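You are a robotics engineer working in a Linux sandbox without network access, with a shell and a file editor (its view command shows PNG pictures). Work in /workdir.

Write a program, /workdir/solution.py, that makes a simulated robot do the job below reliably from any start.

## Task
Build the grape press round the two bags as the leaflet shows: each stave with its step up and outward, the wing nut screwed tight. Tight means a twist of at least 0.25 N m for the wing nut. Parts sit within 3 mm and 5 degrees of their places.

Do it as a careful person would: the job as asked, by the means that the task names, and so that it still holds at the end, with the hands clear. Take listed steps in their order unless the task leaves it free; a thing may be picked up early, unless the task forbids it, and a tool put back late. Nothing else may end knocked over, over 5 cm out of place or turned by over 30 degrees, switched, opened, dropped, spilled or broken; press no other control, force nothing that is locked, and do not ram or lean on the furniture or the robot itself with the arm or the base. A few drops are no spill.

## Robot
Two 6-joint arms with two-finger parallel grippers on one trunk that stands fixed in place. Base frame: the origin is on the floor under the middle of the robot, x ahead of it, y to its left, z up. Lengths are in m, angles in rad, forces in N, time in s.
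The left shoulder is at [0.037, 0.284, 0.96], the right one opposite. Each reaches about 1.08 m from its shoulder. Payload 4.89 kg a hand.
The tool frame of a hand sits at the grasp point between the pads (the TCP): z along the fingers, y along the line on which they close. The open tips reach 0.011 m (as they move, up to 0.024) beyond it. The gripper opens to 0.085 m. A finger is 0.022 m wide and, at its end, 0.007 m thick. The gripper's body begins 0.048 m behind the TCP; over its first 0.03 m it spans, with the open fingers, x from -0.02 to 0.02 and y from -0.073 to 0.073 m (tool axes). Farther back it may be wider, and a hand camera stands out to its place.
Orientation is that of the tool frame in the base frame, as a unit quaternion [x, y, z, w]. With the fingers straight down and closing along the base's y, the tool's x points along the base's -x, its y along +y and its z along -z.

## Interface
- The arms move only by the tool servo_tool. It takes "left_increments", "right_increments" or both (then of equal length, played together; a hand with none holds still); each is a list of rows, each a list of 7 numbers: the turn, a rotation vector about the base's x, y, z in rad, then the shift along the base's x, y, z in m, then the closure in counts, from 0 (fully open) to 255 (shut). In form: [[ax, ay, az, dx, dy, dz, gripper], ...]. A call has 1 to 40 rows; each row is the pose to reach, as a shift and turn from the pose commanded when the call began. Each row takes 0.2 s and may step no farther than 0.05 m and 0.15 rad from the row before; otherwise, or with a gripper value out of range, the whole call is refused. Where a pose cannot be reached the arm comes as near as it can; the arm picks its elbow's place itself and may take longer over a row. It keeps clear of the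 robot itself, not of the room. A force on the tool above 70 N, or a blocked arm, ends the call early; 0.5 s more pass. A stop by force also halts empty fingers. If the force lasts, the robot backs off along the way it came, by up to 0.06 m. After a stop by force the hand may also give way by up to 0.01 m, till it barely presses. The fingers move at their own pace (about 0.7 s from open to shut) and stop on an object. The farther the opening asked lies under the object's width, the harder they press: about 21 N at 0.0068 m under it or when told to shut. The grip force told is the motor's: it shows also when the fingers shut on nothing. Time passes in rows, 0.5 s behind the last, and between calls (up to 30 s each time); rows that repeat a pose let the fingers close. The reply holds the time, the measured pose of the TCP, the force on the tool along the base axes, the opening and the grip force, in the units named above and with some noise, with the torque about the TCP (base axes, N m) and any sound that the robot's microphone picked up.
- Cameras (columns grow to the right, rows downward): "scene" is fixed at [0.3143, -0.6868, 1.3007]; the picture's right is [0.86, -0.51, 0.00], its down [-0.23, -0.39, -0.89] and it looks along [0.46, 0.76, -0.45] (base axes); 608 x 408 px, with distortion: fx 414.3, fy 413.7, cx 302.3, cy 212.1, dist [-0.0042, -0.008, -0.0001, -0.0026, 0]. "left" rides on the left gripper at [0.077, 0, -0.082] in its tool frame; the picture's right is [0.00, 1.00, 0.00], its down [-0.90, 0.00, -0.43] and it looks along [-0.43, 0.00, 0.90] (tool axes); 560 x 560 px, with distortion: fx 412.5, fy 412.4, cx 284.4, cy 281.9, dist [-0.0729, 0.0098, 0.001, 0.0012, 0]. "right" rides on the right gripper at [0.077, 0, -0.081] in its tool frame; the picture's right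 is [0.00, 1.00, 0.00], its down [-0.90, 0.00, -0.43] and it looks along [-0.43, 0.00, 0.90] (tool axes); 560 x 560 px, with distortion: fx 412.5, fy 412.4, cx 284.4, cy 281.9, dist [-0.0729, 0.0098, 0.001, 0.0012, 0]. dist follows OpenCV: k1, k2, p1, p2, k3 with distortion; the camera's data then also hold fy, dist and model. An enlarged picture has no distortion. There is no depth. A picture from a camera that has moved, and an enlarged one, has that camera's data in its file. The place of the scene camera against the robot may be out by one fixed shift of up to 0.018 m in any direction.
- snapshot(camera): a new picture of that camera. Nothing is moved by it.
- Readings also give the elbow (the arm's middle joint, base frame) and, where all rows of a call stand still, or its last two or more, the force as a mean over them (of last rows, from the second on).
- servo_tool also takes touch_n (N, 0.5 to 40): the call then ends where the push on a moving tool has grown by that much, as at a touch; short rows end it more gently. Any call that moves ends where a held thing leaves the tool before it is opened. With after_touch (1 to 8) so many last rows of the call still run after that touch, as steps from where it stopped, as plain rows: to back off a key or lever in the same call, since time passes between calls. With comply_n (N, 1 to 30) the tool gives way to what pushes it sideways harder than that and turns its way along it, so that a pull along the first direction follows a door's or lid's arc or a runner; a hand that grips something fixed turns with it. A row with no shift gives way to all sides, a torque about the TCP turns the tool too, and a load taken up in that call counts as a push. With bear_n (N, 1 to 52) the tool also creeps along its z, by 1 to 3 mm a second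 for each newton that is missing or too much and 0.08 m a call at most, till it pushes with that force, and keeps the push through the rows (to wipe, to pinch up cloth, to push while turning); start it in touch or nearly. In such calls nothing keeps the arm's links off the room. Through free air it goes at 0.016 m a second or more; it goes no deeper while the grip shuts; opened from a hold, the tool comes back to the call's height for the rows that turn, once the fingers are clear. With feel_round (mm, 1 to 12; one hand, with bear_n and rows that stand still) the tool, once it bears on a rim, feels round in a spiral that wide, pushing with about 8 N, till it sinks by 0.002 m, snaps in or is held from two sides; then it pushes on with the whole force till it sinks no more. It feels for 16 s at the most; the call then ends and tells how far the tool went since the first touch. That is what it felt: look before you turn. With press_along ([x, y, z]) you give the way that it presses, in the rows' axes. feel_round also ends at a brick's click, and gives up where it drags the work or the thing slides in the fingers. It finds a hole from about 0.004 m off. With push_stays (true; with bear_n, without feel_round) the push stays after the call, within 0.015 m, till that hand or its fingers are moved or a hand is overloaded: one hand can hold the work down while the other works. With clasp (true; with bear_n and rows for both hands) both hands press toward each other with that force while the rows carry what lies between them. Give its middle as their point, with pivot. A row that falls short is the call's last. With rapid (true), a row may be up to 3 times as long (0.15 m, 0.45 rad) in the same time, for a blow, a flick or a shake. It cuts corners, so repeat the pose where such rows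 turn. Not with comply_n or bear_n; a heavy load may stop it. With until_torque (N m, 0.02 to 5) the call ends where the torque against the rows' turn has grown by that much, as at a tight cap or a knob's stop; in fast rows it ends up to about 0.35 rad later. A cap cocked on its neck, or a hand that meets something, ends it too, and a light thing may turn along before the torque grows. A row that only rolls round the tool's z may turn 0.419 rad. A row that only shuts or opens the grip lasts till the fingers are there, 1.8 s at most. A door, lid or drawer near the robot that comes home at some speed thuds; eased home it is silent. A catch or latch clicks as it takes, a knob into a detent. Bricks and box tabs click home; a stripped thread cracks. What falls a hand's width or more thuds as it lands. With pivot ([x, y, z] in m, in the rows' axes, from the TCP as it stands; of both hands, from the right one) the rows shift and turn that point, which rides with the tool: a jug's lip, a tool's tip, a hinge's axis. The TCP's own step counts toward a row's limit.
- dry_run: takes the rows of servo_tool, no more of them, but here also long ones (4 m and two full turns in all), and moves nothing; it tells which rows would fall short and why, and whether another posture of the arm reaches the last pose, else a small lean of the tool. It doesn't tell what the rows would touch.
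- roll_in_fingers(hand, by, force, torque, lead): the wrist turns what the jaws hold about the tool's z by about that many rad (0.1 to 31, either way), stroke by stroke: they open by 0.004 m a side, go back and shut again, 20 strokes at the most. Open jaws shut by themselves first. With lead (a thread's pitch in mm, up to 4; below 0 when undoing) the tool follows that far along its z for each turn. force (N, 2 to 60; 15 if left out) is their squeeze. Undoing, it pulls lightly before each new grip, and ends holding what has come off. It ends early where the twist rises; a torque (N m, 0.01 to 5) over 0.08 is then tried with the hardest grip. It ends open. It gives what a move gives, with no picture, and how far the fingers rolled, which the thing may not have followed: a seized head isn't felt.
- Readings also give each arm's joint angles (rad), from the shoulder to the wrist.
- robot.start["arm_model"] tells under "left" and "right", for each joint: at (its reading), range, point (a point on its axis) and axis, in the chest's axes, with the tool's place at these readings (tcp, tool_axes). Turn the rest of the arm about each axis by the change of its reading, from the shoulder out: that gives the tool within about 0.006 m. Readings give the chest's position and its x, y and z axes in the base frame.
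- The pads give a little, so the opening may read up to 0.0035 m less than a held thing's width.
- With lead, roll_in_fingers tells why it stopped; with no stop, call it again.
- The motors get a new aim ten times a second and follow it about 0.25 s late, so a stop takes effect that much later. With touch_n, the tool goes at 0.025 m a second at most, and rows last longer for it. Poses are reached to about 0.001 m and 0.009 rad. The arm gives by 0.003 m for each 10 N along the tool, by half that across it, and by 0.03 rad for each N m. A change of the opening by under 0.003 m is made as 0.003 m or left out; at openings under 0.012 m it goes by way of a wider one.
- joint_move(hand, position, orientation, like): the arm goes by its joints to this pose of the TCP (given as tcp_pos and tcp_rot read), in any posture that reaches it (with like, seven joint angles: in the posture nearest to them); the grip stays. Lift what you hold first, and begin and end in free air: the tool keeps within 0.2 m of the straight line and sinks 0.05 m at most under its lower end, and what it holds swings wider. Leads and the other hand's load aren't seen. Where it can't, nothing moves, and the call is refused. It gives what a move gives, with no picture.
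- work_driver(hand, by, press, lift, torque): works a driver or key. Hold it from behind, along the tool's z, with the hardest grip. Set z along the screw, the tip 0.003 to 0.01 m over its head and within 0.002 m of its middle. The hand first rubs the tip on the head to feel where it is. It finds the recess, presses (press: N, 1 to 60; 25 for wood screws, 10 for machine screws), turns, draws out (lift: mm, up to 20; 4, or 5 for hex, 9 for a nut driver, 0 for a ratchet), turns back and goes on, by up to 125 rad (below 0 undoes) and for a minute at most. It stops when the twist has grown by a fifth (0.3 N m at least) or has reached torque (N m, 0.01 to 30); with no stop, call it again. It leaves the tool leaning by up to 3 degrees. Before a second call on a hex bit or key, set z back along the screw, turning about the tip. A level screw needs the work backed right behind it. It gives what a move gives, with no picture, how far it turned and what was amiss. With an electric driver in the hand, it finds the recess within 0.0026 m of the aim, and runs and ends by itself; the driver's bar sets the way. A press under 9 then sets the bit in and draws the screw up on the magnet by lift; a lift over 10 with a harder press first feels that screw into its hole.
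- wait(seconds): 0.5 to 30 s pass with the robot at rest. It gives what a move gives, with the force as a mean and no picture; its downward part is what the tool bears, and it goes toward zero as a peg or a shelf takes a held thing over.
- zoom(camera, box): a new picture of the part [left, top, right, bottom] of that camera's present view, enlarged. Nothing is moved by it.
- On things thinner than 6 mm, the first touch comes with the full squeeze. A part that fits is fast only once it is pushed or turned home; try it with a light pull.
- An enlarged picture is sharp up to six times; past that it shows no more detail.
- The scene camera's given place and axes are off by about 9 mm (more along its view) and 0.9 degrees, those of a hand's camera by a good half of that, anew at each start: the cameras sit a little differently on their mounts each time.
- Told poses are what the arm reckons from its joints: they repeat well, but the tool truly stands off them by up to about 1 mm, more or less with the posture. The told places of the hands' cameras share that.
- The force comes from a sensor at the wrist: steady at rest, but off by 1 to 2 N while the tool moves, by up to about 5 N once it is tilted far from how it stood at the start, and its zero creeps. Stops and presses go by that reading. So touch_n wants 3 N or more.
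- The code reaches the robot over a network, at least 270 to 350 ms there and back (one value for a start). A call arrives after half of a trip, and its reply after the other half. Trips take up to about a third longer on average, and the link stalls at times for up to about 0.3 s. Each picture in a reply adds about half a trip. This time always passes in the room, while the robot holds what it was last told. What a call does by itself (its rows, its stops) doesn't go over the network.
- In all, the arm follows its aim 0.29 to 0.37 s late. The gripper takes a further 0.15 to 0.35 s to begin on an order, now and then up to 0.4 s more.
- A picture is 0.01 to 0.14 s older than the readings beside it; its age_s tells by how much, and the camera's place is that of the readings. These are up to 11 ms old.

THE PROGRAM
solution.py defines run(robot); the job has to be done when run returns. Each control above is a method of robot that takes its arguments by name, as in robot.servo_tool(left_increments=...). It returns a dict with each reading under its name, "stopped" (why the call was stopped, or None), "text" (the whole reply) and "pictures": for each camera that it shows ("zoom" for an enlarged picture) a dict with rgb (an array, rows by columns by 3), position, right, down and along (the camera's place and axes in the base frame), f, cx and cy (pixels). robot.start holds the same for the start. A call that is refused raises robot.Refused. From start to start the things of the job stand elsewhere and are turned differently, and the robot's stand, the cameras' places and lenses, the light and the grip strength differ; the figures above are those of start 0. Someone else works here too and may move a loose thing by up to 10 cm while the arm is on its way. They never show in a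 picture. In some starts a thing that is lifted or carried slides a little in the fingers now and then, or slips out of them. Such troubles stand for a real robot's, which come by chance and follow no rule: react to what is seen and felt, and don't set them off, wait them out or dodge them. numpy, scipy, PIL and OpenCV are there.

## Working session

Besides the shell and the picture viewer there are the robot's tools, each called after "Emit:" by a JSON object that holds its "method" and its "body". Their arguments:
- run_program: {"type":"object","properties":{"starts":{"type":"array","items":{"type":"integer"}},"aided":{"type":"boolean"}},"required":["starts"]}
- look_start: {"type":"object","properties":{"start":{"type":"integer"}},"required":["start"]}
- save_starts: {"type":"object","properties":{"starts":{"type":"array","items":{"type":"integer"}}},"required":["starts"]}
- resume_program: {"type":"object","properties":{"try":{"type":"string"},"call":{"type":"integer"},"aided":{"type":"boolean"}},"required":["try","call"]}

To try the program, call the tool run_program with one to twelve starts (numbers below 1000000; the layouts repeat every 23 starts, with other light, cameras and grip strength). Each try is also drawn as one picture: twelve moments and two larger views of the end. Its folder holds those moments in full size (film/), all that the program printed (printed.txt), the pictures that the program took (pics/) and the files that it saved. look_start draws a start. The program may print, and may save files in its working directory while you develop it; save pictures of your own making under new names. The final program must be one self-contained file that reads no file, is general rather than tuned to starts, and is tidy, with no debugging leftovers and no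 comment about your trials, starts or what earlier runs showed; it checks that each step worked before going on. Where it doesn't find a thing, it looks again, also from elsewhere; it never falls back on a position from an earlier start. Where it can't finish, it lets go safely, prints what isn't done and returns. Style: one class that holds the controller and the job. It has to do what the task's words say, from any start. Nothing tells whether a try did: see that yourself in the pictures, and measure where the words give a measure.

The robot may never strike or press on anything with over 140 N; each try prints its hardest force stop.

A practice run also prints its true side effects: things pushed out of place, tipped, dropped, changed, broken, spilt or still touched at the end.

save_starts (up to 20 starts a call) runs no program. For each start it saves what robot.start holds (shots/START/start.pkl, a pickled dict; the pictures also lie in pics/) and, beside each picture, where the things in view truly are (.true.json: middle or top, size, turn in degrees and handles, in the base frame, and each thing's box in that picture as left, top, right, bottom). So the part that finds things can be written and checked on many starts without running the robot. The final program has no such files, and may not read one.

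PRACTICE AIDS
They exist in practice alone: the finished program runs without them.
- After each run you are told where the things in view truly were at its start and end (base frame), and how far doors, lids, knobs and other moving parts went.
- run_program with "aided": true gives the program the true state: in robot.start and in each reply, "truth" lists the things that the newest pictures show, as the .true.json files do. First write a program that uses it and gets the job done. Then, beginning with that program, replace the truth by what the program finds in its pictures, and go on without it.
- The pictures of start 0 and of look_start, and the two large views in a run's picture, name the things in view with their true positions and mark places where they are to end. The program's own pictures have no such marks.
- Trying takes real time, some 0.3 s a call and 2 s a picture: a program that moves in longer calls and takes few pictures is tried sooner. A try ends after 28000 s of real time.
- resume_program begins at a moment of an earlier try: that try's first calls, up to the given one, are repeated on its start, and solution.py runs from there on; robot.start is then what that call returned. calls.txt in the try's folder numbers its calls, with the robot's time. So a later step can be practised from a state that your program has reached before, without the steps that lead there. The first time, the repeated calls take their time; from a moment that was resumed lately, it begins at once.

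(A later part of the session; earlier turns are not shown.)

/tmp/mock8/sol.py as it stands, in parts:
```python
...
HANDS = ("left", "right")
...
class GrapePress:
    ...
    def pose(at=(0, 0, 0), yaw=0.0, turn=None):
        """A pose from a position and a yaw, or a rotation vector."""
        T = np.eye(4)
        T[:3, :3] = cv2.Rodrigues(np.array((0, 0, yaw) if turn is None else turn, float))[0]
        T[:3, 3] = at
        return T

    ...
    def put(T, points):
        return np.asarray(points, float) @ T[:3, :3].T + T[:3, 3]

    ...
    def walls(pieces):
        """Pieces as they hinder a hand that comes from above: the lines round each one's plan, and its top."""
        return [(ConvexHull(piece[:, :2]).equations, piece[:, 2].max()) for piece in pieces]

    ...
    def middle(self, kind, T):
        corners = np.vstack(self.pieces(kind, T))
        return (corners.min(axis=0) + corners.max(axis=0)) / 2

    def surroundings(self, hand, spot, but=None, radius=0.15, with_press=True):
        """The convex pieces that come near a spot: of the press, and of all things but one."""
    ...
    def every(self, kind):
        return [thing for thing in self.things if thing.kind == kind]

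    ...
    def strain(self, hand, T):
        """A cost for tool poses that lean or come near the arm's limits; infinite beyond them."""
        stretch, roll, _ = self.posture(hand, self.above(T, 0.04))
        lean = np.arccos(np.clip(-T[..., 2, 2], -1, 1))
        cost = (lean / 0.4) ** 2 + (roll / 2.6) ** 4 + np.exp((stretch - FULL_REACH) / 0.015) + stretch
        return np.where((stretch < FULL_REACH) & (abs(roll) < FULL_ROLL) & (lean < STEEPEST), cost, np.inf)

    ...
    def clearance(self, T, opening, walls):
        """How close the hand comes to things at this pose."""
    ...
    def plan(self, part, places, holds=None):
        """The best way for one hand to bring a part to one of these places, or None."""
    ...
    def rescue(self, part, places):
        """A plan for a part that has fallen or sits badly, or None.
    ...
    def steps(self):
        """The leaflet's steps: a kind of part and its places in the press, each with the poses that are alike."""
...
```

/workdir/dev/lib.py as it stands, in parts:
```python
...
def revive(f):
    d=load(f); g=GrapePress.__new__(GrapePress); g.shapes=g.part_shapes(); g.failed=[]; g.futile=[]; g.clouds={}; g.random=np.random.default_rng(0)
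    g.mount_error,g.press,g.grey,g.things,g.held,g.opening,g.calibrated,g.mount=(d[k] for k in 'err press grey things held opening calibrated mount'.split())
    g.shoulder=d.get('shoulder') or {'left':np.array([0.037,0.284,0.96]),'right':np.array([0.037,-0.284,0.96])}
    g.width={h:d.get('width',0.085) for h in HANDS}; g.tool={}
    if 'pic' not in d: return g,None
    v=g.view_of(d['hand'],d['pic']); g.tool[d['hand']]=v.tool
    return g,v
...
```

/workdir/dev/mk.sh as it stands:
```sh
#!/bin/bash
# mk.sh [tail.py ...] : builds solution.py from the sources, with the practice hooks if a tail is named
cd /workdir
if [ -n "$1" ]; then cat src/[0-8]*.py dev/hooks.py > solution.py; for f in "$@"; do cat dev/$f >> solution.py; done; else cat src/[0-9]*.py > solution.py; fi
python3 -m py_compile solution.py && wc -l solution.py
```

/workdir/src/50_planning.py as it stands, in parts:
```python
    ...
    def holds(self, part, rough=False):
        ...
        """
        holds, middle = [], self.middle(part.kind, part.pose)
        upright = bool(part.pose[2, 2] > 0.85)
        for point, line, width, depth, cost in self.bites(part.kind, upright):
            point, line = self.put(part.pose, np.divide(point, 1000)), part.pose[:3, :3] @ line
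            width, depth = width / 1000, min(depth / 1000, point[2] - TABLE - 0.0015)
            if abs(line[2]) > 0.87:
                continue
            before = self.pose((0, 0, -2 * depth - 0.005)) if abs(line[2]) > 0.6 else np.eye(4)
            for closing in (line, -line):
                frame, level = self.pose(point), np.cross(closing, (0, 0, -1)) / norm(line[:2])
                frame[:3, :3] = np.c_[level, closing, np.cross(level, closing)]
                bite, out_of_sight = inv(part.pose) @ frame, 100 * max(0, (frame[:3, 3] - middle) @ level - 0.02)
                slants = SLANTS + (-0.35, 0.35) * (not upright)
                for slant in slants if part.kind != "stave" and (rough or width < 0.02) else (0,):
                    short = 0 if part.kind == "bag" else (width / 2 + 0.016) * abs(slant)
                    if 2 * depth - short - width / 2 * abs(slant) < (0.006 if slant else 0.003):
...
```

```bash
cd /workdir; cat src/45_strays.py; cat dev/t_job.py; cat dev/hooks.py | head -150
```

```text
    # ------------------------------------------------------------------ finding what has fallen

    def evidence(self, view, kind):
        """Three maps of a view: where it has a kind's colour that no known thing accounts for, where it has
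        another colour, and how high the known things there are. The floor counts for nothing, the leaflet for less."""
        likeness = self.colours(view)[COLOUR[kind]]
        alike, tops = np.zeros(likeness.shape, np.uint8), np.zeros(likeness.shape)
        known = [(thing.kind, thing.pose) for thing in self.things] + [("tie", bag.pose) for bag in self.every("bag")]
        for other, T in [("press", self.press[view.hand])] + known:
            for piece in self.pieces(other, T):
                mask = self.render(view, [piece])
                tops = np.maximum(tops, mask * piece[:, 2].max())
                alike |= mask * (COLOUR[other] == COLOUR[kind])
        camera, pixels = self.camera(view), np.dstack(np.indices(tops.shape)[::-1])
        rays = np.dstack([(pixels - view.middle) / view.focus, np.ones(tops.shape)]) @ camera[:3, :3].T
        ahead = camera[0, 3] + rays[..., 0] * (camera[2, 3] - TABLE) / np.maximum(-rays[..., 2], 1e-3)
        counts = np.select([ahead < TABLE_EDGE, ahead < LEAFLET, ahead < AREA[1] + 0.05], [0, 1, 0.6]) * ~view.hidden
        new = likeness * (1 - cv2.dilate(alike, np.ones((5, 5), np.uint8)))
        return np.dstack([new * counts, (1 - likeness) * ~view.hidden, tops]).astype(np.float32)

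    def skin(self, kind, count):
        """Points spread evenly over a part's faces, and the normals there."""
        faces = np.vstack([piece[ConvexHull(piece).simplices] for piece in self.shapes[kind]])
        normals = np.cross(faces[:, 1] - faces[:, 0], faces[:, 2] - faces[:, 0])
        areas = norm(normals, axis=1)
        picks = self.random.choice(len(faces), count, p=areas / areas.sum())
        shares = self.random.dirichlet(np.ones(3), count)
        return (shares[..., None] * faces[picks]).sum(axis=1), normals[picks] / areas[picks, None]

    def guesses(self, views, kind, area, step):
        """Poses, however tilted, at which a part would cover unexplained patches of its colour; the best first."""
        middle = self.middle(kind, np.eye(4))
        skin, normals = self.skin(kind, 200)
        maps = [self.evidence(view, kind) for view in views]

        def gain(view, image, points):
            new, other, tops = np.moveaxis(self.sample(image, self.project(view, points)), -1, 0)
            return new - other * (points[..., 2] > tops)

        def score(turns, spots):
            points = (skin - middle) @ turns.as_matrix().transpose(0, 2, 1) + spots[:, None]
            foot = points[..., 2].min(axis=1) - TABLE
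            total = -np.where(foot < 0, -100 * foot, foot)
            for view, image in zip(views, maps):
                sight = turns.inv().apply(view.told[:3, 3] - spots)
                facing = abs(sight @ normals.T) / norm(sight, axis=1, keepdims=True)
                total += 2 * (facing * gain(view, image, points)).mean(axis=1)
            return total

        cells = np.vstack([self.table_grid(area, step, height) for height in np.arange(0.005, 0.13, 1.5 * step)])
        promise = sum(gain(view, image, cells) for view, image in zip(views, maps))
        weights = promise.clip(0).ravel().astype(float) ** 3 + 1e-9
        spots = self.random.choice(cells.reshape(-1, 3), 3000, p=weights / weights.sum())
        turns = Rotation.from_quat(self.random.normal(size=(len(spots), 4)))
        scores = score(turns, spots)
        for count, size in ((600, 1), (300, 0.6), (150, 0.35), (80, 0.2), (40, 0.1)):
            best = np.argsort(-scores)[:count]
            turns, spots, scores = turns[best], spots[best], scores[best]
            for _ in range(30):
                jolt = self.random.normal(size=(count, 6)) * size * (self.random.random((count, 6)) < 0.5)
                tried = Rotation.from_rotvec(0.4 * jolt[:, 3:]) * turns, spots + 0.01 * jolt[:, :3]
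                gained = score(*tried)
                better = (gained > scores)[:, None]
                turns = Rotation.from_quat(np.where(better, tried[0].as_quat(), turns.as_quat()))
                spots, scores = np.where(better, tried[1], spots), np.maximum(gained, scores)
        return [self.pose(spots[k], turn=turns[k].as_rotvec()) @ self.pose(-middle)
                for k in np.argsort(-scores) if scores[k] > 0.15]

    def settled(self, kind, T):
        """The pose, made exact where the part evidently lies with a face on the table."""
        corners = np.vstack(self.pieces(kind, T))
        hull, middle = ConvexHull(corners), self.middle(kind, T)
        sides = np.diff(corners[hull.simplices], axis=1)
        areas = norm(np.cross(sides[:, 0], sides[:, 1]), axis=1) * (hull.equations[:, 2] < -0.995)
        if corners[:, 2].min() > TABLE + 0.003 or not areas.any():
            return T
        normal = hull.equations[np.argmax(areas), :3]
        T = self.pose(middle, turn=np.cross(normal, (0, 0, -1))) @ self.pose(-middle) @ T
        return self.above(T, TABLE - np.vstack(self.pieces(kind, T))[:, 2].min())

    def tied(self, views, T, others=()):
        """How clearly the views show a bag's tie where this pose has it; below zero if they show none there."""
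        knot, score = self.put(T, self.surface(self.shapes["tie"][0], 0.002)), 0.0
        others = [ConvexHull(piece).equations for piece in others]
        for view in views:
            sight, pixels = view.told[:3, 3] - knot[0], self.project(view, knot)
            seen = self.in_sight(view, pixels) & self.uncovered(view, knot, others)
            tan = self.sample(self.colours(view)[COLOUR["tie"]], pixels)
            score += max(0, T[:3, 2] @ sight / norm(sight)) * np.mean(seen * (tan - 0.1))
        return score

    def buried(self, kind, T):
        """Whether a part in this pose would reach into the table, or lie largely within other parts."""
        skin = self.put(T, self.skin(kind, 200)[0])
        solids = [ConvexHull(piece).equations for thing in self.things if thing.kind != "rack"
                  for piece in self.pieces(thing.kind, thing.pose)]
        depths = [(skin @ planes[:, :3].T + planes[:, 3]).max(axis=1) for planes in solids]
        within = bool(depths) and np.mean(np.min(depths, axis=0) < -0.003) > 0.15
        return within or skin[:, 2].min() < TABLE - 0.005

    def stray_pose(self, views, kind, spot):
        """The pose of a stray part that these views show near a spot, and its support."""
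        others = self.surroundings(views[0].hand, spot, radius=0.2)
        middle = self.pose(self.middle(kind, np.eye(4)))

        def best_of(starts):
            fits = [self.fit(views, kind, T, (0.005,) * 3 + (0.15,) * 3, (10, 6, 3, 2, 2), others) for T in starts]
            return max(((T, 0.0 if self.buried(kind, T) else support) for T, support in fits), key=lambda fit: fit[1])

        def turned(T, count, axis=(0, 0, 1)):
            turns = [self.pose(turn=np.multiply(axis, k * 2 * np.pi / count)) for k in range(count)]
            return [T @ middle @ self.pose(turn=(flip, 0, 0)) @ turn @ inv(middle)
                    for flip in (0, np.pi) for turn in turns]

        starts = []
        for T in self.guesses(views, kind, (spot[0] - 0.08, spot[0] + 0.08, spot[1] - 0.08, spot[1] + 0.08), 0.004):
            if not any(self.near(T @ middle, other @ middle, 0.008, 0.35) for other in starts):
                starts.append(T)
        if not starts:
            return None, 0.0
        T, _ = best_of(starts[:5])
        T, _ = best_of(turned(T, 8, (0, 1, 0)))
        T, _ = best_of(turned(T, 8))
        T, support = best_of(turned(T, 2))
        if kind == "bag":
            T, support = max((best_of([end]) for end in turned(T, 1)), key=lambda fit: self.tied(views, fit[0], others))
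        return self.settled(kind, T), support

    def close_views(self, spot):
        """Views of a spot from above and from four sides."""
        hand = min(HANDS, key=lambda hand: norm(spot - self.shoulder[hand]))
        heading, views = self.posture(hand, self.tool_pose(spot))[2], []
        self.opening[hand] = OPEN
        for yaw, back in ((-2.2, 0.08), (-0.8, 0.1), (0, -0.03), (0.8, 0.1), (2.2, 0.08)):
            self.go(hand, self.facing(spot, heading + yaw, TRAVEL + 0.02, back))
            views.append(self.look(hand))
        return views

    def hunt(self, views, kind, spot=None):
        """Looks closely for the missing parts of a kind: at a given spot, then wherever the views hint at one."""
        spots, tried = [] if spot is None else [spot], []
        while self.missing(kind) and len(tried) < 3:
            spots = spots or [self.middle(kind, T) for T in self.guesses(views, kind, AREA, 0.008)]
            spots = [spot for spot in spots if all(norm((spot - other)[:2]) > 0.04 for other in tried)]
            if not spots:
                break
            T, support = self.stray_pose(self.close_views(spots[0]), kind, spots[0])
            if support > 0.4 and norm((self.middle(kind, T) - spots[0])[:2]) > 0.04:
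                T, support = self.stray_pose(self.close_views(self.middle(kind, T)), kind, self.middle(kind, T))
            if support > SURE:
                self.things.append(Record(kind=kind, pose=T, placed=False))
            else:
                tried.append(spots[0])
            spots = []

    def look_round(self, lost=None, views=None):
        """Brings the list of things up to date, looking from other places too while one is missing.

        A part that was lost, and that seems to stand just as before, is looked at from close by.
        """
        self.forget(lost)
        for shift in SHIFTS:
            views = views or self.survey(shift)
            self.review(views)
            self.find_parts(views)
            for part in self.loose(lost.kind) if lost else ():
                if norm(self.middle(part.kind, part.pose) - self.middle(lost.kind, lost.pose)) < 0.008:
                    self.forget(part)
            for kind in [kind for kind in COUNT if kind != "rack"]:
                self.hunt(views, kind, self.middle(kind, lost.pose) if lost and lost.kind == kind else None)
            if not any(map(self.missing, COUNT)):
                break
            views = None


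def run(robot):
    g = Dev(robot); g.build(); g.robot.snapshot(camera='scene')

import pickle, time, re
np.set_printoptions(precision=1, suppress=True, linewidth=190)
LOG = open('log.txt', 'w', buffering=1)
def log(*a): print(*a, file=LOG)
def six(T): return 'd%s r%s' % (np.round(T[:3, 3] * 1000, 1), np.round(np.degrees(GrapePress.turn_of(T)), 1))
class Spy:
    def __init__(s, robot): s.r, s.start, s.Refused, s.n = robot, robot.start, robot.Refused, 0
    def __getattr__(s, name):
        def call(**k):
            s.n += 1
            s.last = getattr(s.r, name)(**k); return s.last
        return call
class Dev(GrapePress):
    shots = 0
    def __init__(self, robot, d=None):
        if d is None: GrapePress.__init__(self, Spy(robot)); return
        self.robot, self.shapes, self.tool, self.width, self.clouds = Spy(robot), self.part_shapes(), {}, {}, {}
        self.failed = []; self.futile = []; self.random = np.random.default_rng(0); self.restore(d); self.shoulder = d['shoulder']; self.note(robot.wait(seconds=0.5))
    def state(self): return dict(err=self.mount_error, press=self.press, grey=self.grey, things=self.things, held=self.held, opening=self.opening, calibrated=self.calibrated, mount=self.mount, shoulder=self.shoulder)
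    def restore(self, d):
        self.mount_error, self.press, self.grey, self.things, self.held, self.opening, self.calibrated, self.mount = (d[k] for k in 'err press grey things held opening calibrated mount'.split())
    def view_of(self, hand, picture):
        v = GrapePress.view_of(self, hand, picture)
        v.n = self.robot.n if self.robot.n else -1 - Dev.shots; Dev.shots += 1
        pickle.dump(dict(hand=hand, pic=picture, truth=getattr(self.robot, '__dict__').get('last', {}).get('truth'), width=self.width[hand], **self.state()), open('v%03d.pkl' % v.n, 'wb'))
        return v
    def play(self, ways, **o):
        last = {h: [g for g in w if not np.isscalar(g)][-1:] for h, w in ways.items()}
        out = GrapePress.play(self, ways, **o); r = self.reading
        for h, g in last.items():
            log('  #%d %.1fs' % (self.robot.n, r['time_s']), h[0], o or '', 'z%.1f' % (self.tool[h][2, 3] * 1000 - 740),
                'miss %s %s' % (np.round((self.tool[h] - g[0])[:3, 3] * 1000, 1), np.round(np.degrees(self.turn_of(self.tool[h] @ inv(g[0]))), 1)) if g else '',
                'F', np.round(r[h + '_wrist_force'], 1), 'T', np.round(np.array(r[h + '_wrist_torque']) * 100), 'w%.1f' % (r[h + '_width'] * 1000), out or '',
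                *[l for l in r['text'].split('\n') if re.search('sound|hear|thud|click|crack|short', l)])
        return out
    def take(self, p):
        pickle.dump(self.state(), open('s%03d.pkl' % self.robot.n, 'wb'))
        G = p.part.pose @ p.hold.approach
        log('TAKE #%d' % self.robot.n, p.part.kind, np.round(p.part.pose[:2, 3] * 1000), p.hand, 'cost %.1f' % p.cost, 'bite', np.round(p.hold.bite[:3, 3] * 1000), 'lean %.0f slant %.0f' % (np.degrees(np.arccos(min(1, -G[2, 2]))), np.degrees(np.arcsin(G[2, 1]))), 'to', six(p.place))
        before = p.part.pose; ok = GrapePress.take(self, p)
        log('  took', ok, 'moved', six(inv(before) @ p.part.pose), 'support %.2f' % self.sup)
        return ok
    def best_fit(self, *a, **k):
        T, self.sup = GrapePress.best_fit(self, *a, **k); return T, self.sup
    def sight_held(self, hand, view):
        h = self.held[hand]; B = h.seat @ h.hold.bite; old = h.seat; s = GrapePress.sight_held(self, hand, view)
        F = self.pose(B[:3, 3])
        log('  held v%d' % view.n, six(inv(F) @ h.seat @ inv(old) @ F), 'origin', np.round((h.seat - old)[:3, 3] * 1000, 1), 'support %.2f' % s); return s
    def sight_press(self, hand, view):
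        T = GrapePress.sight_press(self, hand, view); log('  press v%d' % view.n, six(inv(self.press[hand]) @ T)); return T
    def fit(self, *a, **k):
        self.last_fit = GrapePress.fit(self, *a, **k); return self.last_fit
    def seated(self, views, part):
        T, s, ok = GrapePress.seated(self, views, part); M = self.pose(self.middle(part.kind, np.eye(4)))
        log('  seated %.2f' % s, six(inv(part.pose @ M) @ T @ M), ok)
        if not ok: log('NOTE not seated v%d' % views[0].n)
        return T, s, ok
    def way_free(self, part):
        w = GrapePress.way_free(self, part)
        log('NOTE drag #%d' % self.robot.n, part.kind, np.round(self.middle(part.kind, part.pose) * 1000 - (0, 0, 740)), w and np.round(w[2][:2] * 1000)); return w
    def regrip(self, hand, nut):
        GrapePress.regrip(self, hand, nut); log('  nut %.2f' % self.last_fit[1], six(inv(self.press[hand]) @ nut.pose), 'roll %.2f' % self.posture(hand, self.tool[hand])[1])
    def tighten(self, hand):
        pickle.dump(self.state(), open('s%03d.pkl' % self.robot.n, 'wb'))
        ok = GrapePress.tighten(self, hand); log('TIGHT', ok, getattr(self, 'twists', '')); return ok
    def twist(self, hand):
        t = GrapePress.twist(self, hand); self.twists = (getattr(self, 'twists', []) + [t])[-6:]; return t
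    def find_parts(self, views):
        before = ''.join(str(len(self.every(k))) for k in COUNT)
        GrapePress.find_parts(self, views); log('FOUND #%d' % self.robot.n, {k: len(self.every(k)) for k in COUNT}, 'kept', before)
    def stray_pose(self, views, kind, spot):
        T, s = GrapePress.stray_pose(self, views, kind, spot)
        log('NOTE stray', kind, [v.n for v in views], '%.2f' % s, *(() if T is None else (np.round(self.middle(kind, T) * 1000 - (0, 0, 740)), np.round(T[2, :3] * 100)))); return T, s
```

```bash
cd /workdir; dev/mk.sh t_job.py; cat dev/lib.py | head -60; ls runs | tail -20
```

```text
1740 solution.py
import glob,pickle,numpy as np,cv2,sys,os
def source(): return ''.join(open(f).read() for f in sorted(glob.glob('/workdir/src/[0-9]*.py')))
ns={}; exec(compile(source(),'sol','exec'),ns); globals().update(ns)
np.set_printoptions(precision=4,suppress=True,linewidth=170)
def load(f): return pickle.load(open(f,'rb'))
def bare(start):
    g=GrapePress.__new__(GrapePress); g.shapes=g.part_shapes(); g.mount={}; g.mount_error={h:np.eye(4) for h in HANDS}; g.calibrated=set(); g.grey={}; g.width={h:0.085 for h in HANDS}
    for h in HANDS:
        T=g.pose(start[h+'_tcp_pos'],turn=Rotation.from_quat(start[h+'_tcp_rot']).as_rotvec()); g.mount[h]=inv(T)@g.told_camera(start['pictures'][h])
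        g.balance([g.view_of(h,start['pictures'][h])])
    return g
def draw(g,v,items,scale=1,im=None):
    im=cv2.resize(np.clip(v.rgb,0,255).astype(np.uint8)[...,::-1],None,fx=scale,fy=scale,interpolation=cv2.INTER_CUBIC) if im is None else im
    for kind,T in items:
        P,n=g.outline(v,g.shapes[kind] if isinstance(kind,str) else kind,T)
        for u in g.project(v,g.put(T,P)): cv2.circle(im,tuple(np.round(((u+0.5)*scale-0.5)*16).astype(int)),10,(0,255,0),-1,cv2.LINE_AA,4)
    return im
import json
def truth(s):
    th={}
    for c in ('scene','left','right'):
        for t in json.load(open(f'/workdir/shots/{s}/pics/000_{c}.true.json'))['things']: th[(t['name'],tuple(t['centre']))]=t
    out=[]
    for t in th.values():
        k=t['name'].split()[-1]; off={'bag':0.0295,'board':0.0312}.get(k,0)
        T=GrapePress.pose((*t['centre'][:2],t['foot_top_z'][0]),np.radians(t['yaw']+(-90 if k=='stave' else 90)))@GrapePress.pose((-off,0,0)); out.append((k,T))
    return out
class FakeRobot:
    def __init__(s,start): s.start=start
def surveyed(s):
    d=(glob.glob(f'/workdir/runs/00[78]_start{s}'))[0]
    g=GrapePress(FakeRobot(load(f'/workdir/shots/{s}/start.pkl')))
    g.mount_error,g.press,g.grey=load(d+'/cal.pkl'); g.calibrated=set(HANDS)
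    if s==14:
        for h in HANDS: g.press[h]=g.press[h]@g.pose(yaw=2*np.pi/3)
    return g,[g.view_of(x['hand'],x['pic']) for x in map(load,sorted(glob.glob(d+'/v*.pkl')))]
SURVEYED=[0,1,2,3,4,5,6,7,8,10,11,13,14,18,19]
def revive(f):
    d=load(f); g=GrapePress.__new__(GrapePress); g.shapes=g.part_shapes(); g.failed=[]; g.futile=[]; g.clouds={}; g.random=np.random.default_rng(0)
    g.mount_error,g.press,g.grey,g.things,g.held,g.opening,g.calibrated,g.mount=(d[k] for k in 'err press grey things held opening calibrated mount'.split())
    g.shoulder=d.get('shoulder') or {'left':np.array([0.037,0.284,0.96]),'right':np.array([0.037,-0.284,0.96])}
    g.width={h:d.get('width',0.085) for h in HANDS}; g.tool={}
    if 'pic' not in d: return g,None
    v=g.view_of(d['hand'],d['pic']); g.tool[d['hand']]=v.tool
    return g,v
def six(T): return 'd%s r%s' % (np.round(T[:3, 3] * 1000, 1), np.round(np.degrees(GrapePress.turn_of(T)), 1))
021_start120
021_start121
021_start122
021_start123
021_start132
021_start133
021_start134
022_start124
022_start125
022_start126
022_start127
022_start128
022_start129
022_start130
022_start131
022_start142
022_start20
022_start21
022_start22
023_start21
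```

```bash
cd /workdir/dev; cat > /tmp/lean.py <<'E'
import time
from lib import *
g,v=revive('/workdir/dev/lean129.pkl')
part=g.things[-1]; print(part.kind, g.middle(part.kind,part.pose), part.pose[2,:3])
places=[p for k,p in g.steps() if k=='stave'][0]
n=sum(t.placed for t in g.every('stave')); print(n)
t=time.time(); plan=g.rescue(part,places[n]); print(time.time()-t)
print(plan and (plan.hand,plan.cost,plan.opening,plan.final,plan.hold.width,plan.hold.bite[:3,3]))
E
OMP_NUM_THREADS=1 PYTHONPATH=.:$PYTHONPATH timeout 500 python3 /tmp/lean.py
```

```text
stave [0.7867 0.2126 0.8228] [0.4172 0.0027 0.9088]
6
7.500500202178955
None
```

```bash
cd /workdir/dev; cat > /tmp/lean.py <<'E'
import time
from lib import *
g,v=revive('/workdir/dev/lean129.pkl')
part=g.things[-1]; P=g.press['left']
print('press',P[:3,3], 'stave foot',(inv(P)@part.pose)[:3,3]*1000,'top',g.put(inv(P)@part.pose,[(0,0,0.108)])*1000)
for t in g.every('stave'):
    if t.placed: print((inv(P)@t.pose)[:3,3]*1000)
holds=g.holds(part,rough=True); print(len(holds))
near_part = g.walls(g.surroundings("left", part.pose[:3, 3], radius=0.4))
others = g.walls(g.surroundings("left", part.pose[:3, 3], part, radius=0.4))
rows=[]
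for h in holds:
    T=part.pose@h.approach
    st=min(g.strain(hand,T) for hand in HANDS)
    if st<np.inf:
        rows.append((g.clearance(T,h.width+0.007,near_part),g.clearance(T,h.width+0.007,others),g.clearance(T,h.width,others),h.width,h.bite[2,3],np.degrees(np.arccos(-T[2,2])),st))
rows.sort(key=lambda r:-r[1])
for r in rows[:15]: print(np.round(r,4))
E
OMP_NUM_THREADS=1 PYTHONPATH=.:$PYTHONPATH timeout 500 python3 /tmp/lean.py
```

```text
press [0.7903 0.1502 0.74  ] stave foot [-1.1293 84.7035 35.1509] top [[ -6.6362  39.9877 133.3048]]
[ -0. -61.  34.]
[ 30.5    -52.8275  34.    ]
[ 52.8275 -30.5     34.    ]
[61.  0. 34.]
[52.8275 30.5    34.    ]
[30.5    52.8275 34.    ]
336
[-0.0055  0.0109  0.0118  0.006   0.094  50.8517  6.2452]
[-0.0058  0.0107  0.0118  0.006   0.094  50.8517  5.434 ]
[-0.0058  0.0099  0.0107  0.006   0.094  45.8764  5.3319]
[-0.0058  0.0097  0.0107  0.006   0.094  45.8764  4.5349]
[-0.0058  0.0092  0.0095  0.006   0.094  41.1091  4.5572]
[-0.0059  0.009   0.0095  0.006   0.094  41.1091  3.7655]
[-0.0059  0.0086  0.0085  0.006   0.094  36.6349  3.1259]
[-0.0057  0.0084  0.0085  0.006   0.094  36.6349  3.9212]
[-0.0055  0.0059  0.0066  0.006   0.094  33.2185  2.692 ]
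[-0.0058  0.0059  0.0064  0.006   0.094  33.2185  3.4976]
[-0.0057  0.0024  0.0029  0.006   0.094  30.191   2.3482]
[-0.0059  0.0023  0.0028  0.006   0.094  30.191   3.1719]
[0.0009 0.0009 0.0022 0.025  0.096  0.1539 0.8078]
[0.0009 0.0009 0.0022 0.025  0.096  0.1539 0.8137]
[0.0004 0.0004 0.0017 0.025  0.096  4.003  0.8498]
```

```bash
cd /workdir/dev; sed -i 's/if abs(line\[2\]) > 0.6 else np.eye(4)/if abs(line[2]) > 0.3 else np.eye(4)/' ../src/50_planning.py; grep -n "before = " ../src/50_planning.py; cat > /tmp/lean.py <<'E'
import time
from lib import *
g,v=revive('/workdir/dev/lean129.pkl')
part=g.things[-1]; print(part.kind, g.middle(part.kind,part.pose), part.pose[2,:3])
places=[p for k,p in g.steps() if k=='stave'][0]
n=sum(t.placed for t in g.every('stave')); print(n)
t=time.time(); plan=g.rescue(part,places[n]); print(time.time()-t)
print(plan and (plan.hand,plan.cost,plan.opening,plan.final,plan.hold.width,plan.hold.bite[:3,3], np.degrees(np.arccos(-(part.pose@plan.hold.approach)[2,2]))))
E
OMP_NUM_THREADS=1 PYTHONPATH=.:$PYTHONPATH timeout 500 python3 /tmp/lean.py; sed -n 1,80p mockdrop.py
```

```text
51:            before = self.pose((0, 0, -2 * depth - 0.005)) if abs(line[2]) > 0.3 else np.eye(4)
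stave [0.7867 0.2126 0.8228] [0.4172 0.0027 0.9088]
6
0.21258783340454102
('left', np.float64(4.143565921457594), 0.026000000000000002, True, 0.006, array([-0.002,  0.   ,  0.094]), np.float64(30.19097435665716))
from mock import *
def events(m,h):
    if not m.held[h]: return
    t=m.held[h][0]
    if t.kind!='stave' or getattr(t,'dropped',0) or t.pose[2,3]<TABLE+0.06 or [x is t for x in m.things].index(True)%2: return
    t.dropped=1; g=m.g; c=g.middle('stave',t.pose)
    W=g.walls([p for k,p in m.all(t)]); S=np.vstack([G.surface(p,0.004) for p in g.shapes['stave']])
    for _ in range(500):
        R=P(yaw=m.rng.uniform(0,6.28))@P(turn=(0,np.pi/2,0))@P(yaw=m.rng.choice([0,0,2,2,1,3])*np.pi/2)@P((0,0,-0.054))
        T=P((*(c[:2]+m.rng.normal(0,0.06,2)),0))@R; T[2,3]+=TABLE-put(T,S)[:,2].min()
        if g.room(put(T,S),W)>0.002 and put(T,S)[:,0].min()>0.61: break
    t.pose=T; m.held[h]=None; m.w[h]=0; print('DROP #%d'%m.n,np.round(g.middle('stave',T)*1000-(0,0,740)),np.round(T[2,:3]*100),'top toward %.0f'%np.degrees(np.arctan2(T[1,2],T[0,2])))
    return 'stopped in row 3: the held thing left the tool'
for s in sys.argv[1:]: go(int(s),events=events)
```

```bash
cd /workdir; dev/mk.sh t_job.py
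```

```text
1740 solution.py
```

Emit:
{"method": "run_program", "body": {"starts": [44,67,90,152]}}

```text
start 44: the program ran to its end; ended at 889 s after 353 calls; force stops 0; side effects: none; picture: runs/025_start44/film.png
truly, at the start (base frame, m): grape bag middle [0.946, -0.159, 0.774], turned -141.0 degrees; grape bag middle [0.952, -0.324, 0.774], turned 16.0 degrees; basket stave middle [0.796, 0.229, 0.8], turned 158.0 degrees; basket stave middle [0.783, 0.195, 0.8], turned 158.0 degrees; basket stave middle [0.77, 0.162, 0.8], turned 158.0 degrees; basket stave middle [0.756, 0.128, 0.8], turned 158.0 degrees; basket stave middle [0.743, 0.095, 0.8], turned 158.0 degrees; basket stave middle [0.73, 0.061, 0.8], turned 158.0 degrees; basket stave middle [0.835, -0.214, 0.8], turned -4.0 degrees; basket stave middle [0.832, -0.249, 0.8], turned -4.0 degrees; basket stave middle [0.83, -0.285, 0.8], turned -4.0 degrees; basket stave middle [0.827, -0.321, 0.8], turned -4.0 degrees; basket stave middle [0.824, -0.357, 0.8], turned -4.0 degrees; basket stave middle [0.822, -0.393, 0.8], turned -4.0 degrees; iron hoop middle [0.94, 0.111, 0.748], turned -10.0 degrees; half round board middle [0.737, -0.235, 0.754], turned 72.0 degrees
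truly, at the end (base frame, m): grape bag middle [0.871, -0.051, 0.808], turned -90.0 degrees; grape bag middle [0.809, -0.051, 0.808], turned 90.0 degrees; basket stave middle [0.787, -0.02, 0.828], turned -120.0 degrees; basket stave middle [0.809, 0.002, 0.828], turned -150.0 degrees; basket stave middle [0.84, 0.011, 0.828], turned 180.0 degrees; basket stave middle [0.87, 0.002, 0.828], turned 150.0 degrees; basket stave middle [0.892, -0.02, 0.828], turned 120.0 degrees; basket stave middle [0.84, -0.111, 0.828], turned 0.0 degrees; basket stave middle [0.871, -0.103, 0.828], turned 30.0 degrees; basket stave middle [0.893, -0.081, 0.828], turned 60.0 degrees; basket stave middle [0.901, -0.05, 0.828], turned 91.0 degrees; basket stave middle [0.779, -0.05, 0.828], turned -90.0 degrees; basket stave middle [0.787, -0.08, 0.828], turned -60.0 degrees; basket stave middle [0.809, -0.103, 0.828], turned -30.0 degrees; iron hoop middle [0.839, -0.051, 0.867], turned 90.0 degrees; half round board middle [0.809, -0.049, 0.856], turned 89.0 degrees
The press is built and the wing nut is tight.

start 67: the program ran to its end; ended at 860 s after 339 calls; force stops 0; side effects: none; picture: runs/025_start67/film.png
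truly, at the start (base frame, m): grape bag middle [0.946, -0.159, 0.774], turned -141.0 degrees; grape bag middle [0.952, -0.324, 0.774], turned 16.0 degrees; basket stave middle [0.796, 0.229, 0.8], turned 158.0 degrees; basket stave middle [0.783, 0.195, 0.8], turned 158.0 degrees; basket stave middle [0.77, 0.162, 0.8], turned 158.0 degrees; basket stave middle [0.756, 0.128, 0.8], turned 158.0 degrees; basket stave middle [0.743, 0.095, 0.8], turned 158.0 degrees; basket stave middle [0.73, 0.061, 0.8], turned 158.0 degrees; basket stave middle [0.835, -0.214, 0.8], turned -4.0 degrees; basket stave middle [0.832, -0.249, 0.8], turned -4.0 degrees; basket stave middle [0.83, -0.285, 0.8], turned -4.0 degrees; basket stave middle [0.827, -0.321, 0.8], turned -4.0 degrees; basket stave middle [0.824, -0.357, 0.8], turned -4.0 degrees; basket stave middle [0.822, -0.393, 0.8], turned -4.0 degrees; iron hoop middle [0.94, 0.111, 0.748], turned -10.0 degrees; half round board middle [0.737, -0.235, 0.754], turned 72.0 degrees
truly, at the end (base frame, m): grape bag middle [0.87, -0.05, 0.808], turned -89.0 degrees; basket stave middle [0.787, -0.02, 0.828], turned -120.0 degrees; basket stave middle [0.809, 0.003, 0.828], turned -150.0 degrees; basket stave middle [0.84, 0.011, 0.828], turned -180.0 degrees; basket stave middle [0.87, 0.003, 0.828], turned 150.0 degrees; basket stave middle [0.893, -0.019, 0.828], turned 120.0 degrees; basket stave middle [0.84, -0.111, 0.828], turned 0.0 degrees; basket stave middle [0.871, -0.103, 0.828], turned 30.0 degrees; basket stave middle [0.893, -0.081, 0.828], turned 60.0 degrees; basket stave middle [0.901, -0.05, 0.828], turned 90.0 degrees; basket stave middle [0.779, -0.05, 0.828], turned -90.0 degrees; basket stave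 middle [0.787, -0.08, 0.828], turned -60.0 degrees; basket stave middle [0.809, -0.103, 0.828], turned -30.0 degrees; iron hoop middle [0.84, -0.05, 0.867], turned 90.0 degrees; half round board middle [0.808, -0.05, 0.856], turned 90.0 degrees; half round board middle [0.87, -0.05, 0.856], turned -90.0 degrees
The press is built and the wing nut is tight.

start 90: the program ran to its end; ended at 943 s after 370 calls; force stops 0; side effects: none; picture: runs/025_start90/film.png
truly, at the start (base frame, m): grape bag middle [0.946, -0.159, 0.774], turned -141.0 degrees; grape bag middle [0.952, -0.324, 0.774], turned 16.0 degrees; basket stave middle [0.796, 0.229, 0.8], turned 158.0 degrees; basket stave middle [0.783, 0.195, 0.8], turned 158.0 degrees; basket stave middle [0.77, 0.162, 0.8], turned 158.0 degrees; basket stave middle [0.756, 0.128, 0.8], turned 158.0 degrees; basket stave middle [0.743, 0.095, 0.8], turned 158.0 degrees; basket stave middle [0.73, 0.061, 0.8], turned 158.0 degrees; basket stave middle [0.835, -0.214, 0.8], turned -4.0 degrees; basket stave middle [0.832, -0.249, 0.8], turned -4.0 degrees; basket stave middle [0.83, -0.285, 0.8], turned -4.0 degrees; basket stave middle [0.827, -0.321, 0.8], turned -4.0 degrees; basket stave middle [0.824, -0.357, 0.8], turned -4.0 degrees; basket stave middle [0.822, -0.393, 0.8], turned -4.0 degrees; iron hoop middle [0.94, 0.111, 0.748], turned -10.0 degrees; half round board middle [0.737, -0.235, 0.754], turned 72.0 degrees
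truly, at the end (base frame, m): grape bag middle [0.87, -0.05, 0.808], turned -90.0 degrees; grape bag middle [0.809, -0.051, 0.808], turned 90.0 degrees; basket stave middle [0.787, -0.02, 0.828], turned -120.0 degrees; basket stave middle [0.809, 0.002, 0.828], turned -150.0 degrees; basket stave middle [0.84, 0.011, 0.828], turned 180.0 degrees; basket stave middle [0.87, 0.002, 0.828], turned 150.0 degrees; basket stave middle [0.892, -0.02, 0.828], turned 120.0 degrees; basket stave middle [0.84, -0.111, 0.828], turned 0.0 degrees; basket stave middle [0.87, -0.103, 0.828], turned 30.0 degrees; basket stave middle [0.893, -0.081, 0.828], turned 61.0 degrees; basket stave middle [0.901, -0.05, 0.828], turned 90.0 degrees; basket stave middle [0.779, -0.05, 0.828], turned -90.0 degrees; basket stave middle [0.788, -0.08, 0.828], turned -60.0 degrees; basket stave middle [0.809, -0.103, 0.828], turned -30.0 degrees; iron hoop middle [0.839, -0.051, 0.867], turned 91.0 degrees; half round board middle [0.809, -0.05, 0.856], turned 90.0 degrees
The press is built and the wing nut is tight.

start 152: the program ran to its end; ended at 1252 s after 467 calls; force stops 0; side effects: none; picture: runs/025_start152/film.png
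truly, at the start (base frame, m): grape bag middle [0.73, -0.11, 0.774], turned 90.0 degrees; grape bag middle [0.97, -0.24, 0.774], turned 172.0 degrees; basket stave middle [0.793, 0.547, 0.8], turned 171.0 degrees; basket stave middle [0.787, 0.512, 0.8], turned 171.0 degrees; basket stave middle [0.781, 0.476, 0.8], turned 171.0 degrees; basket stave middle [0.776, 0.44, 0.8], turned 171.0 degrees; basket stave middle [0.77, 0.405, 0.8], turned 171.0 degrees; basket stave middle [0.764, 0.369, 0.8], turned 171.0 degrees; basket stave middle [0.791, 0.013, 0.8], turned 2.0 degrees; basket stave middle [0.792, -0.023, 0.8], turned 2.0 degrees; basket stave middle [0.794, -0.059, 0.8], turned 2.0 degrees; basket stave middle [0.795, -0.094, 0.8], turned 2.0 degrees; basket stave middle [0.797, -0.13, 0.8], turned 2.0 degrees; basket stave middle [0.798, -0.166, 0.8], turned 2.0 degrees; iron hoop middle [0.994, 0.424, 0.748], turned -93.0 degrees; half round board middle [0.68, 0.245, 0.754], turned -85.0 degrees
truly, at the end (base frame, m): grape bag middle [0.76, 0.149, 0.808], turned 88.0 degrees; grape bag middle [0.821, 0.15, 0.808], turned -90.0 degrees; basket stave middle [0.737, 0.18, 0.828], turned -121.0 degrees; basket stave middle [0.76, 0.203, 0.828], turned -150.0 degrees; basket stave middle [0.79, 0.211, 0.828], turned -180.0 degrees; basket stave middle [0.821, 0.202, 0.828], turned 150.0 degrees; basket stave middle [0.843, 0.18, 0.828], turned 120.0 degrees; basket stave middle [0.851, 0.15, 0.828], turned 90.0 degrees; basket stave middle [0.79, 0.089, 0.828], turned 0.0 degrees; basket stave middle [0.821, 0.097, 0.828], turned 30.0 degrees; basket stave middle [0.843, 0.12, 0.828], turned 60.0 degrees; basket stave middle [0.729, 0.15, 0.828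], turned -91.0 degrees; basket stave middle [0.737, 0.119, 0.828], turned -60.0 degrees; basket stave middle [0.76, 0.097, 0.828], turned -30.0 degrees; iron hoop middle [0.791, 0.149, 0.867], turned -90.0 degrees; half round board middle [0.821, 0.15, 0.856], turned -90.0 degrees
The press is built and the wing nut is tight.
```

```bash
cd /workdir; grep -h "^TIGHT" runs/025_start*/log.txt; grep -E "^NOTE|took False|^FOUND" runs/025_start*/log.txt; cat dev/ends.py
```

```text
TIGHT True [0.09, 0.25, 0.23, 0.21, 0.35, 0.45]
TIGHT True [0.1, 0.1, 0.05, 0.05, 0.2, 0.41]
TIGHT True [0.18, 0.03, 0.03, 0.22, 0.33, 0.42]
TIGHT True [0.27, 0.34, 0.34, 0.33, 0.33, 0.38]
runs/025_start152/log.txt:FOUND #22 {'rack': 2, 'board': 2, 'block': 1, 'bag': 2, 'hoop': 1, 'nut': 1, 'stave': 12} kept 0000000
runs/025_start152/log.txt:FOUND #102 {'rack': 2, 'board': 2, 'block': 1, 'bag': 1, 'hoop': 1, 'nut': 1, 'stave': 12} kept 22111112
runs/025_start152/log.txt:NOTE stray bag [105, 107, 109, 111, 113] 0.95 [ 642. -100.   21.] [-100.    6.   -0.]
runs/025_start152/log.txt:NOTE stray bag [116, 118, 120, 122, 124] 0.97 [ 642. -100.   21.] [-100.    6.   -0.]
runs/025_start152/log.txt:FOUND #143 {'rack': 2, 'board': 2, 'block': 1, 'bag': 2, 'hoop': 1, 'nut': 1, 'stave': 12} kept 22111112
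runs/025_start152/log.txt:  took False moved d[-0.1 -0.  -0. ] r[-0.   0.   0.6] support 0.78
runs/025_start152/log.txt:FOUND #218 {'rack': 2, 'board': 2, 'block': 1, 'bag': 2, 'hoop': 1, 'nut': 1, 'stave': 11} kept 22121111
runs/025_start152/log.txt:NOTE stray stave [221, 223, 225, 227, 229] 0.94 [771. 404.  59.] [  0.  -0. 100.]
runs/025_start44/log.txt:FOUND #22 {'rack': 2, 'board': 2, 'block': 1, 'bag': 2, 'hoop': 1, 'nut': 1, 'stave': 12} kept 0000000
runs/025_start67/log.txt:FOUND #22 {'rack': 2, 'board': 2, 'block': 1, 'bag': 2, 'hoop': 1, 'nut': 1, 'stave': 12} kept 0000000
runs/025_start90/log.txt:FOUND #22 {'rack': 2, 'board': 2, 'block': 1, 'bag': 2, 'hoop': 1, 'nut': 1, 'stave': 12} kept 0000000
runs/025_start90/log.txt:  took False moved d[ 1.6 -0.8 -0. ] r[-0.  -0.  -0.9] support 0.87
runs/025_start90/log.txt:FOUND #257 {'rack': 2, 'board': 2, 'block': 1, 'bag': 2, 'hoop': 1, 'nut': 1, 'stave': 12} kept 22121012
runs/025_start90/log.txt:NOTE stray nut [260, 262, 264, 266, 268] 0.99 [1047.  247.   17.] [ -0.  -0. 100.]
# ends.py RUN : the last hand-camera picture of each try of a run, side by side
import sys,glob,cv2,numpy as np,re
ims=[]
for d in sorted(glob.glob('/workdir/runs/%s_start*'%sys.argv[1]),key=lambda d:int(d.split('start')[1])):
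    f=[p for p in sorted(glob.glob(d+'/pics/*.png')) if re.search('left|right',p)][-1]
    im=cv2.resize(cv2.imread(f)[40:520,40:520],(320,320),interpolation=cv2.INTER_AREA); cv2.putText(im,d.split('start')[1],(5,20),0,0.7,(255,255,255),2); ims.append(im)
while len(ims)%4: ims.append(ims[0]*0)
cv2.imwrite('/workdir/dev/v.png',np.vstack([np.hstack(ims[i:i+4]) for i in range(0,len(ims),4)]))
```

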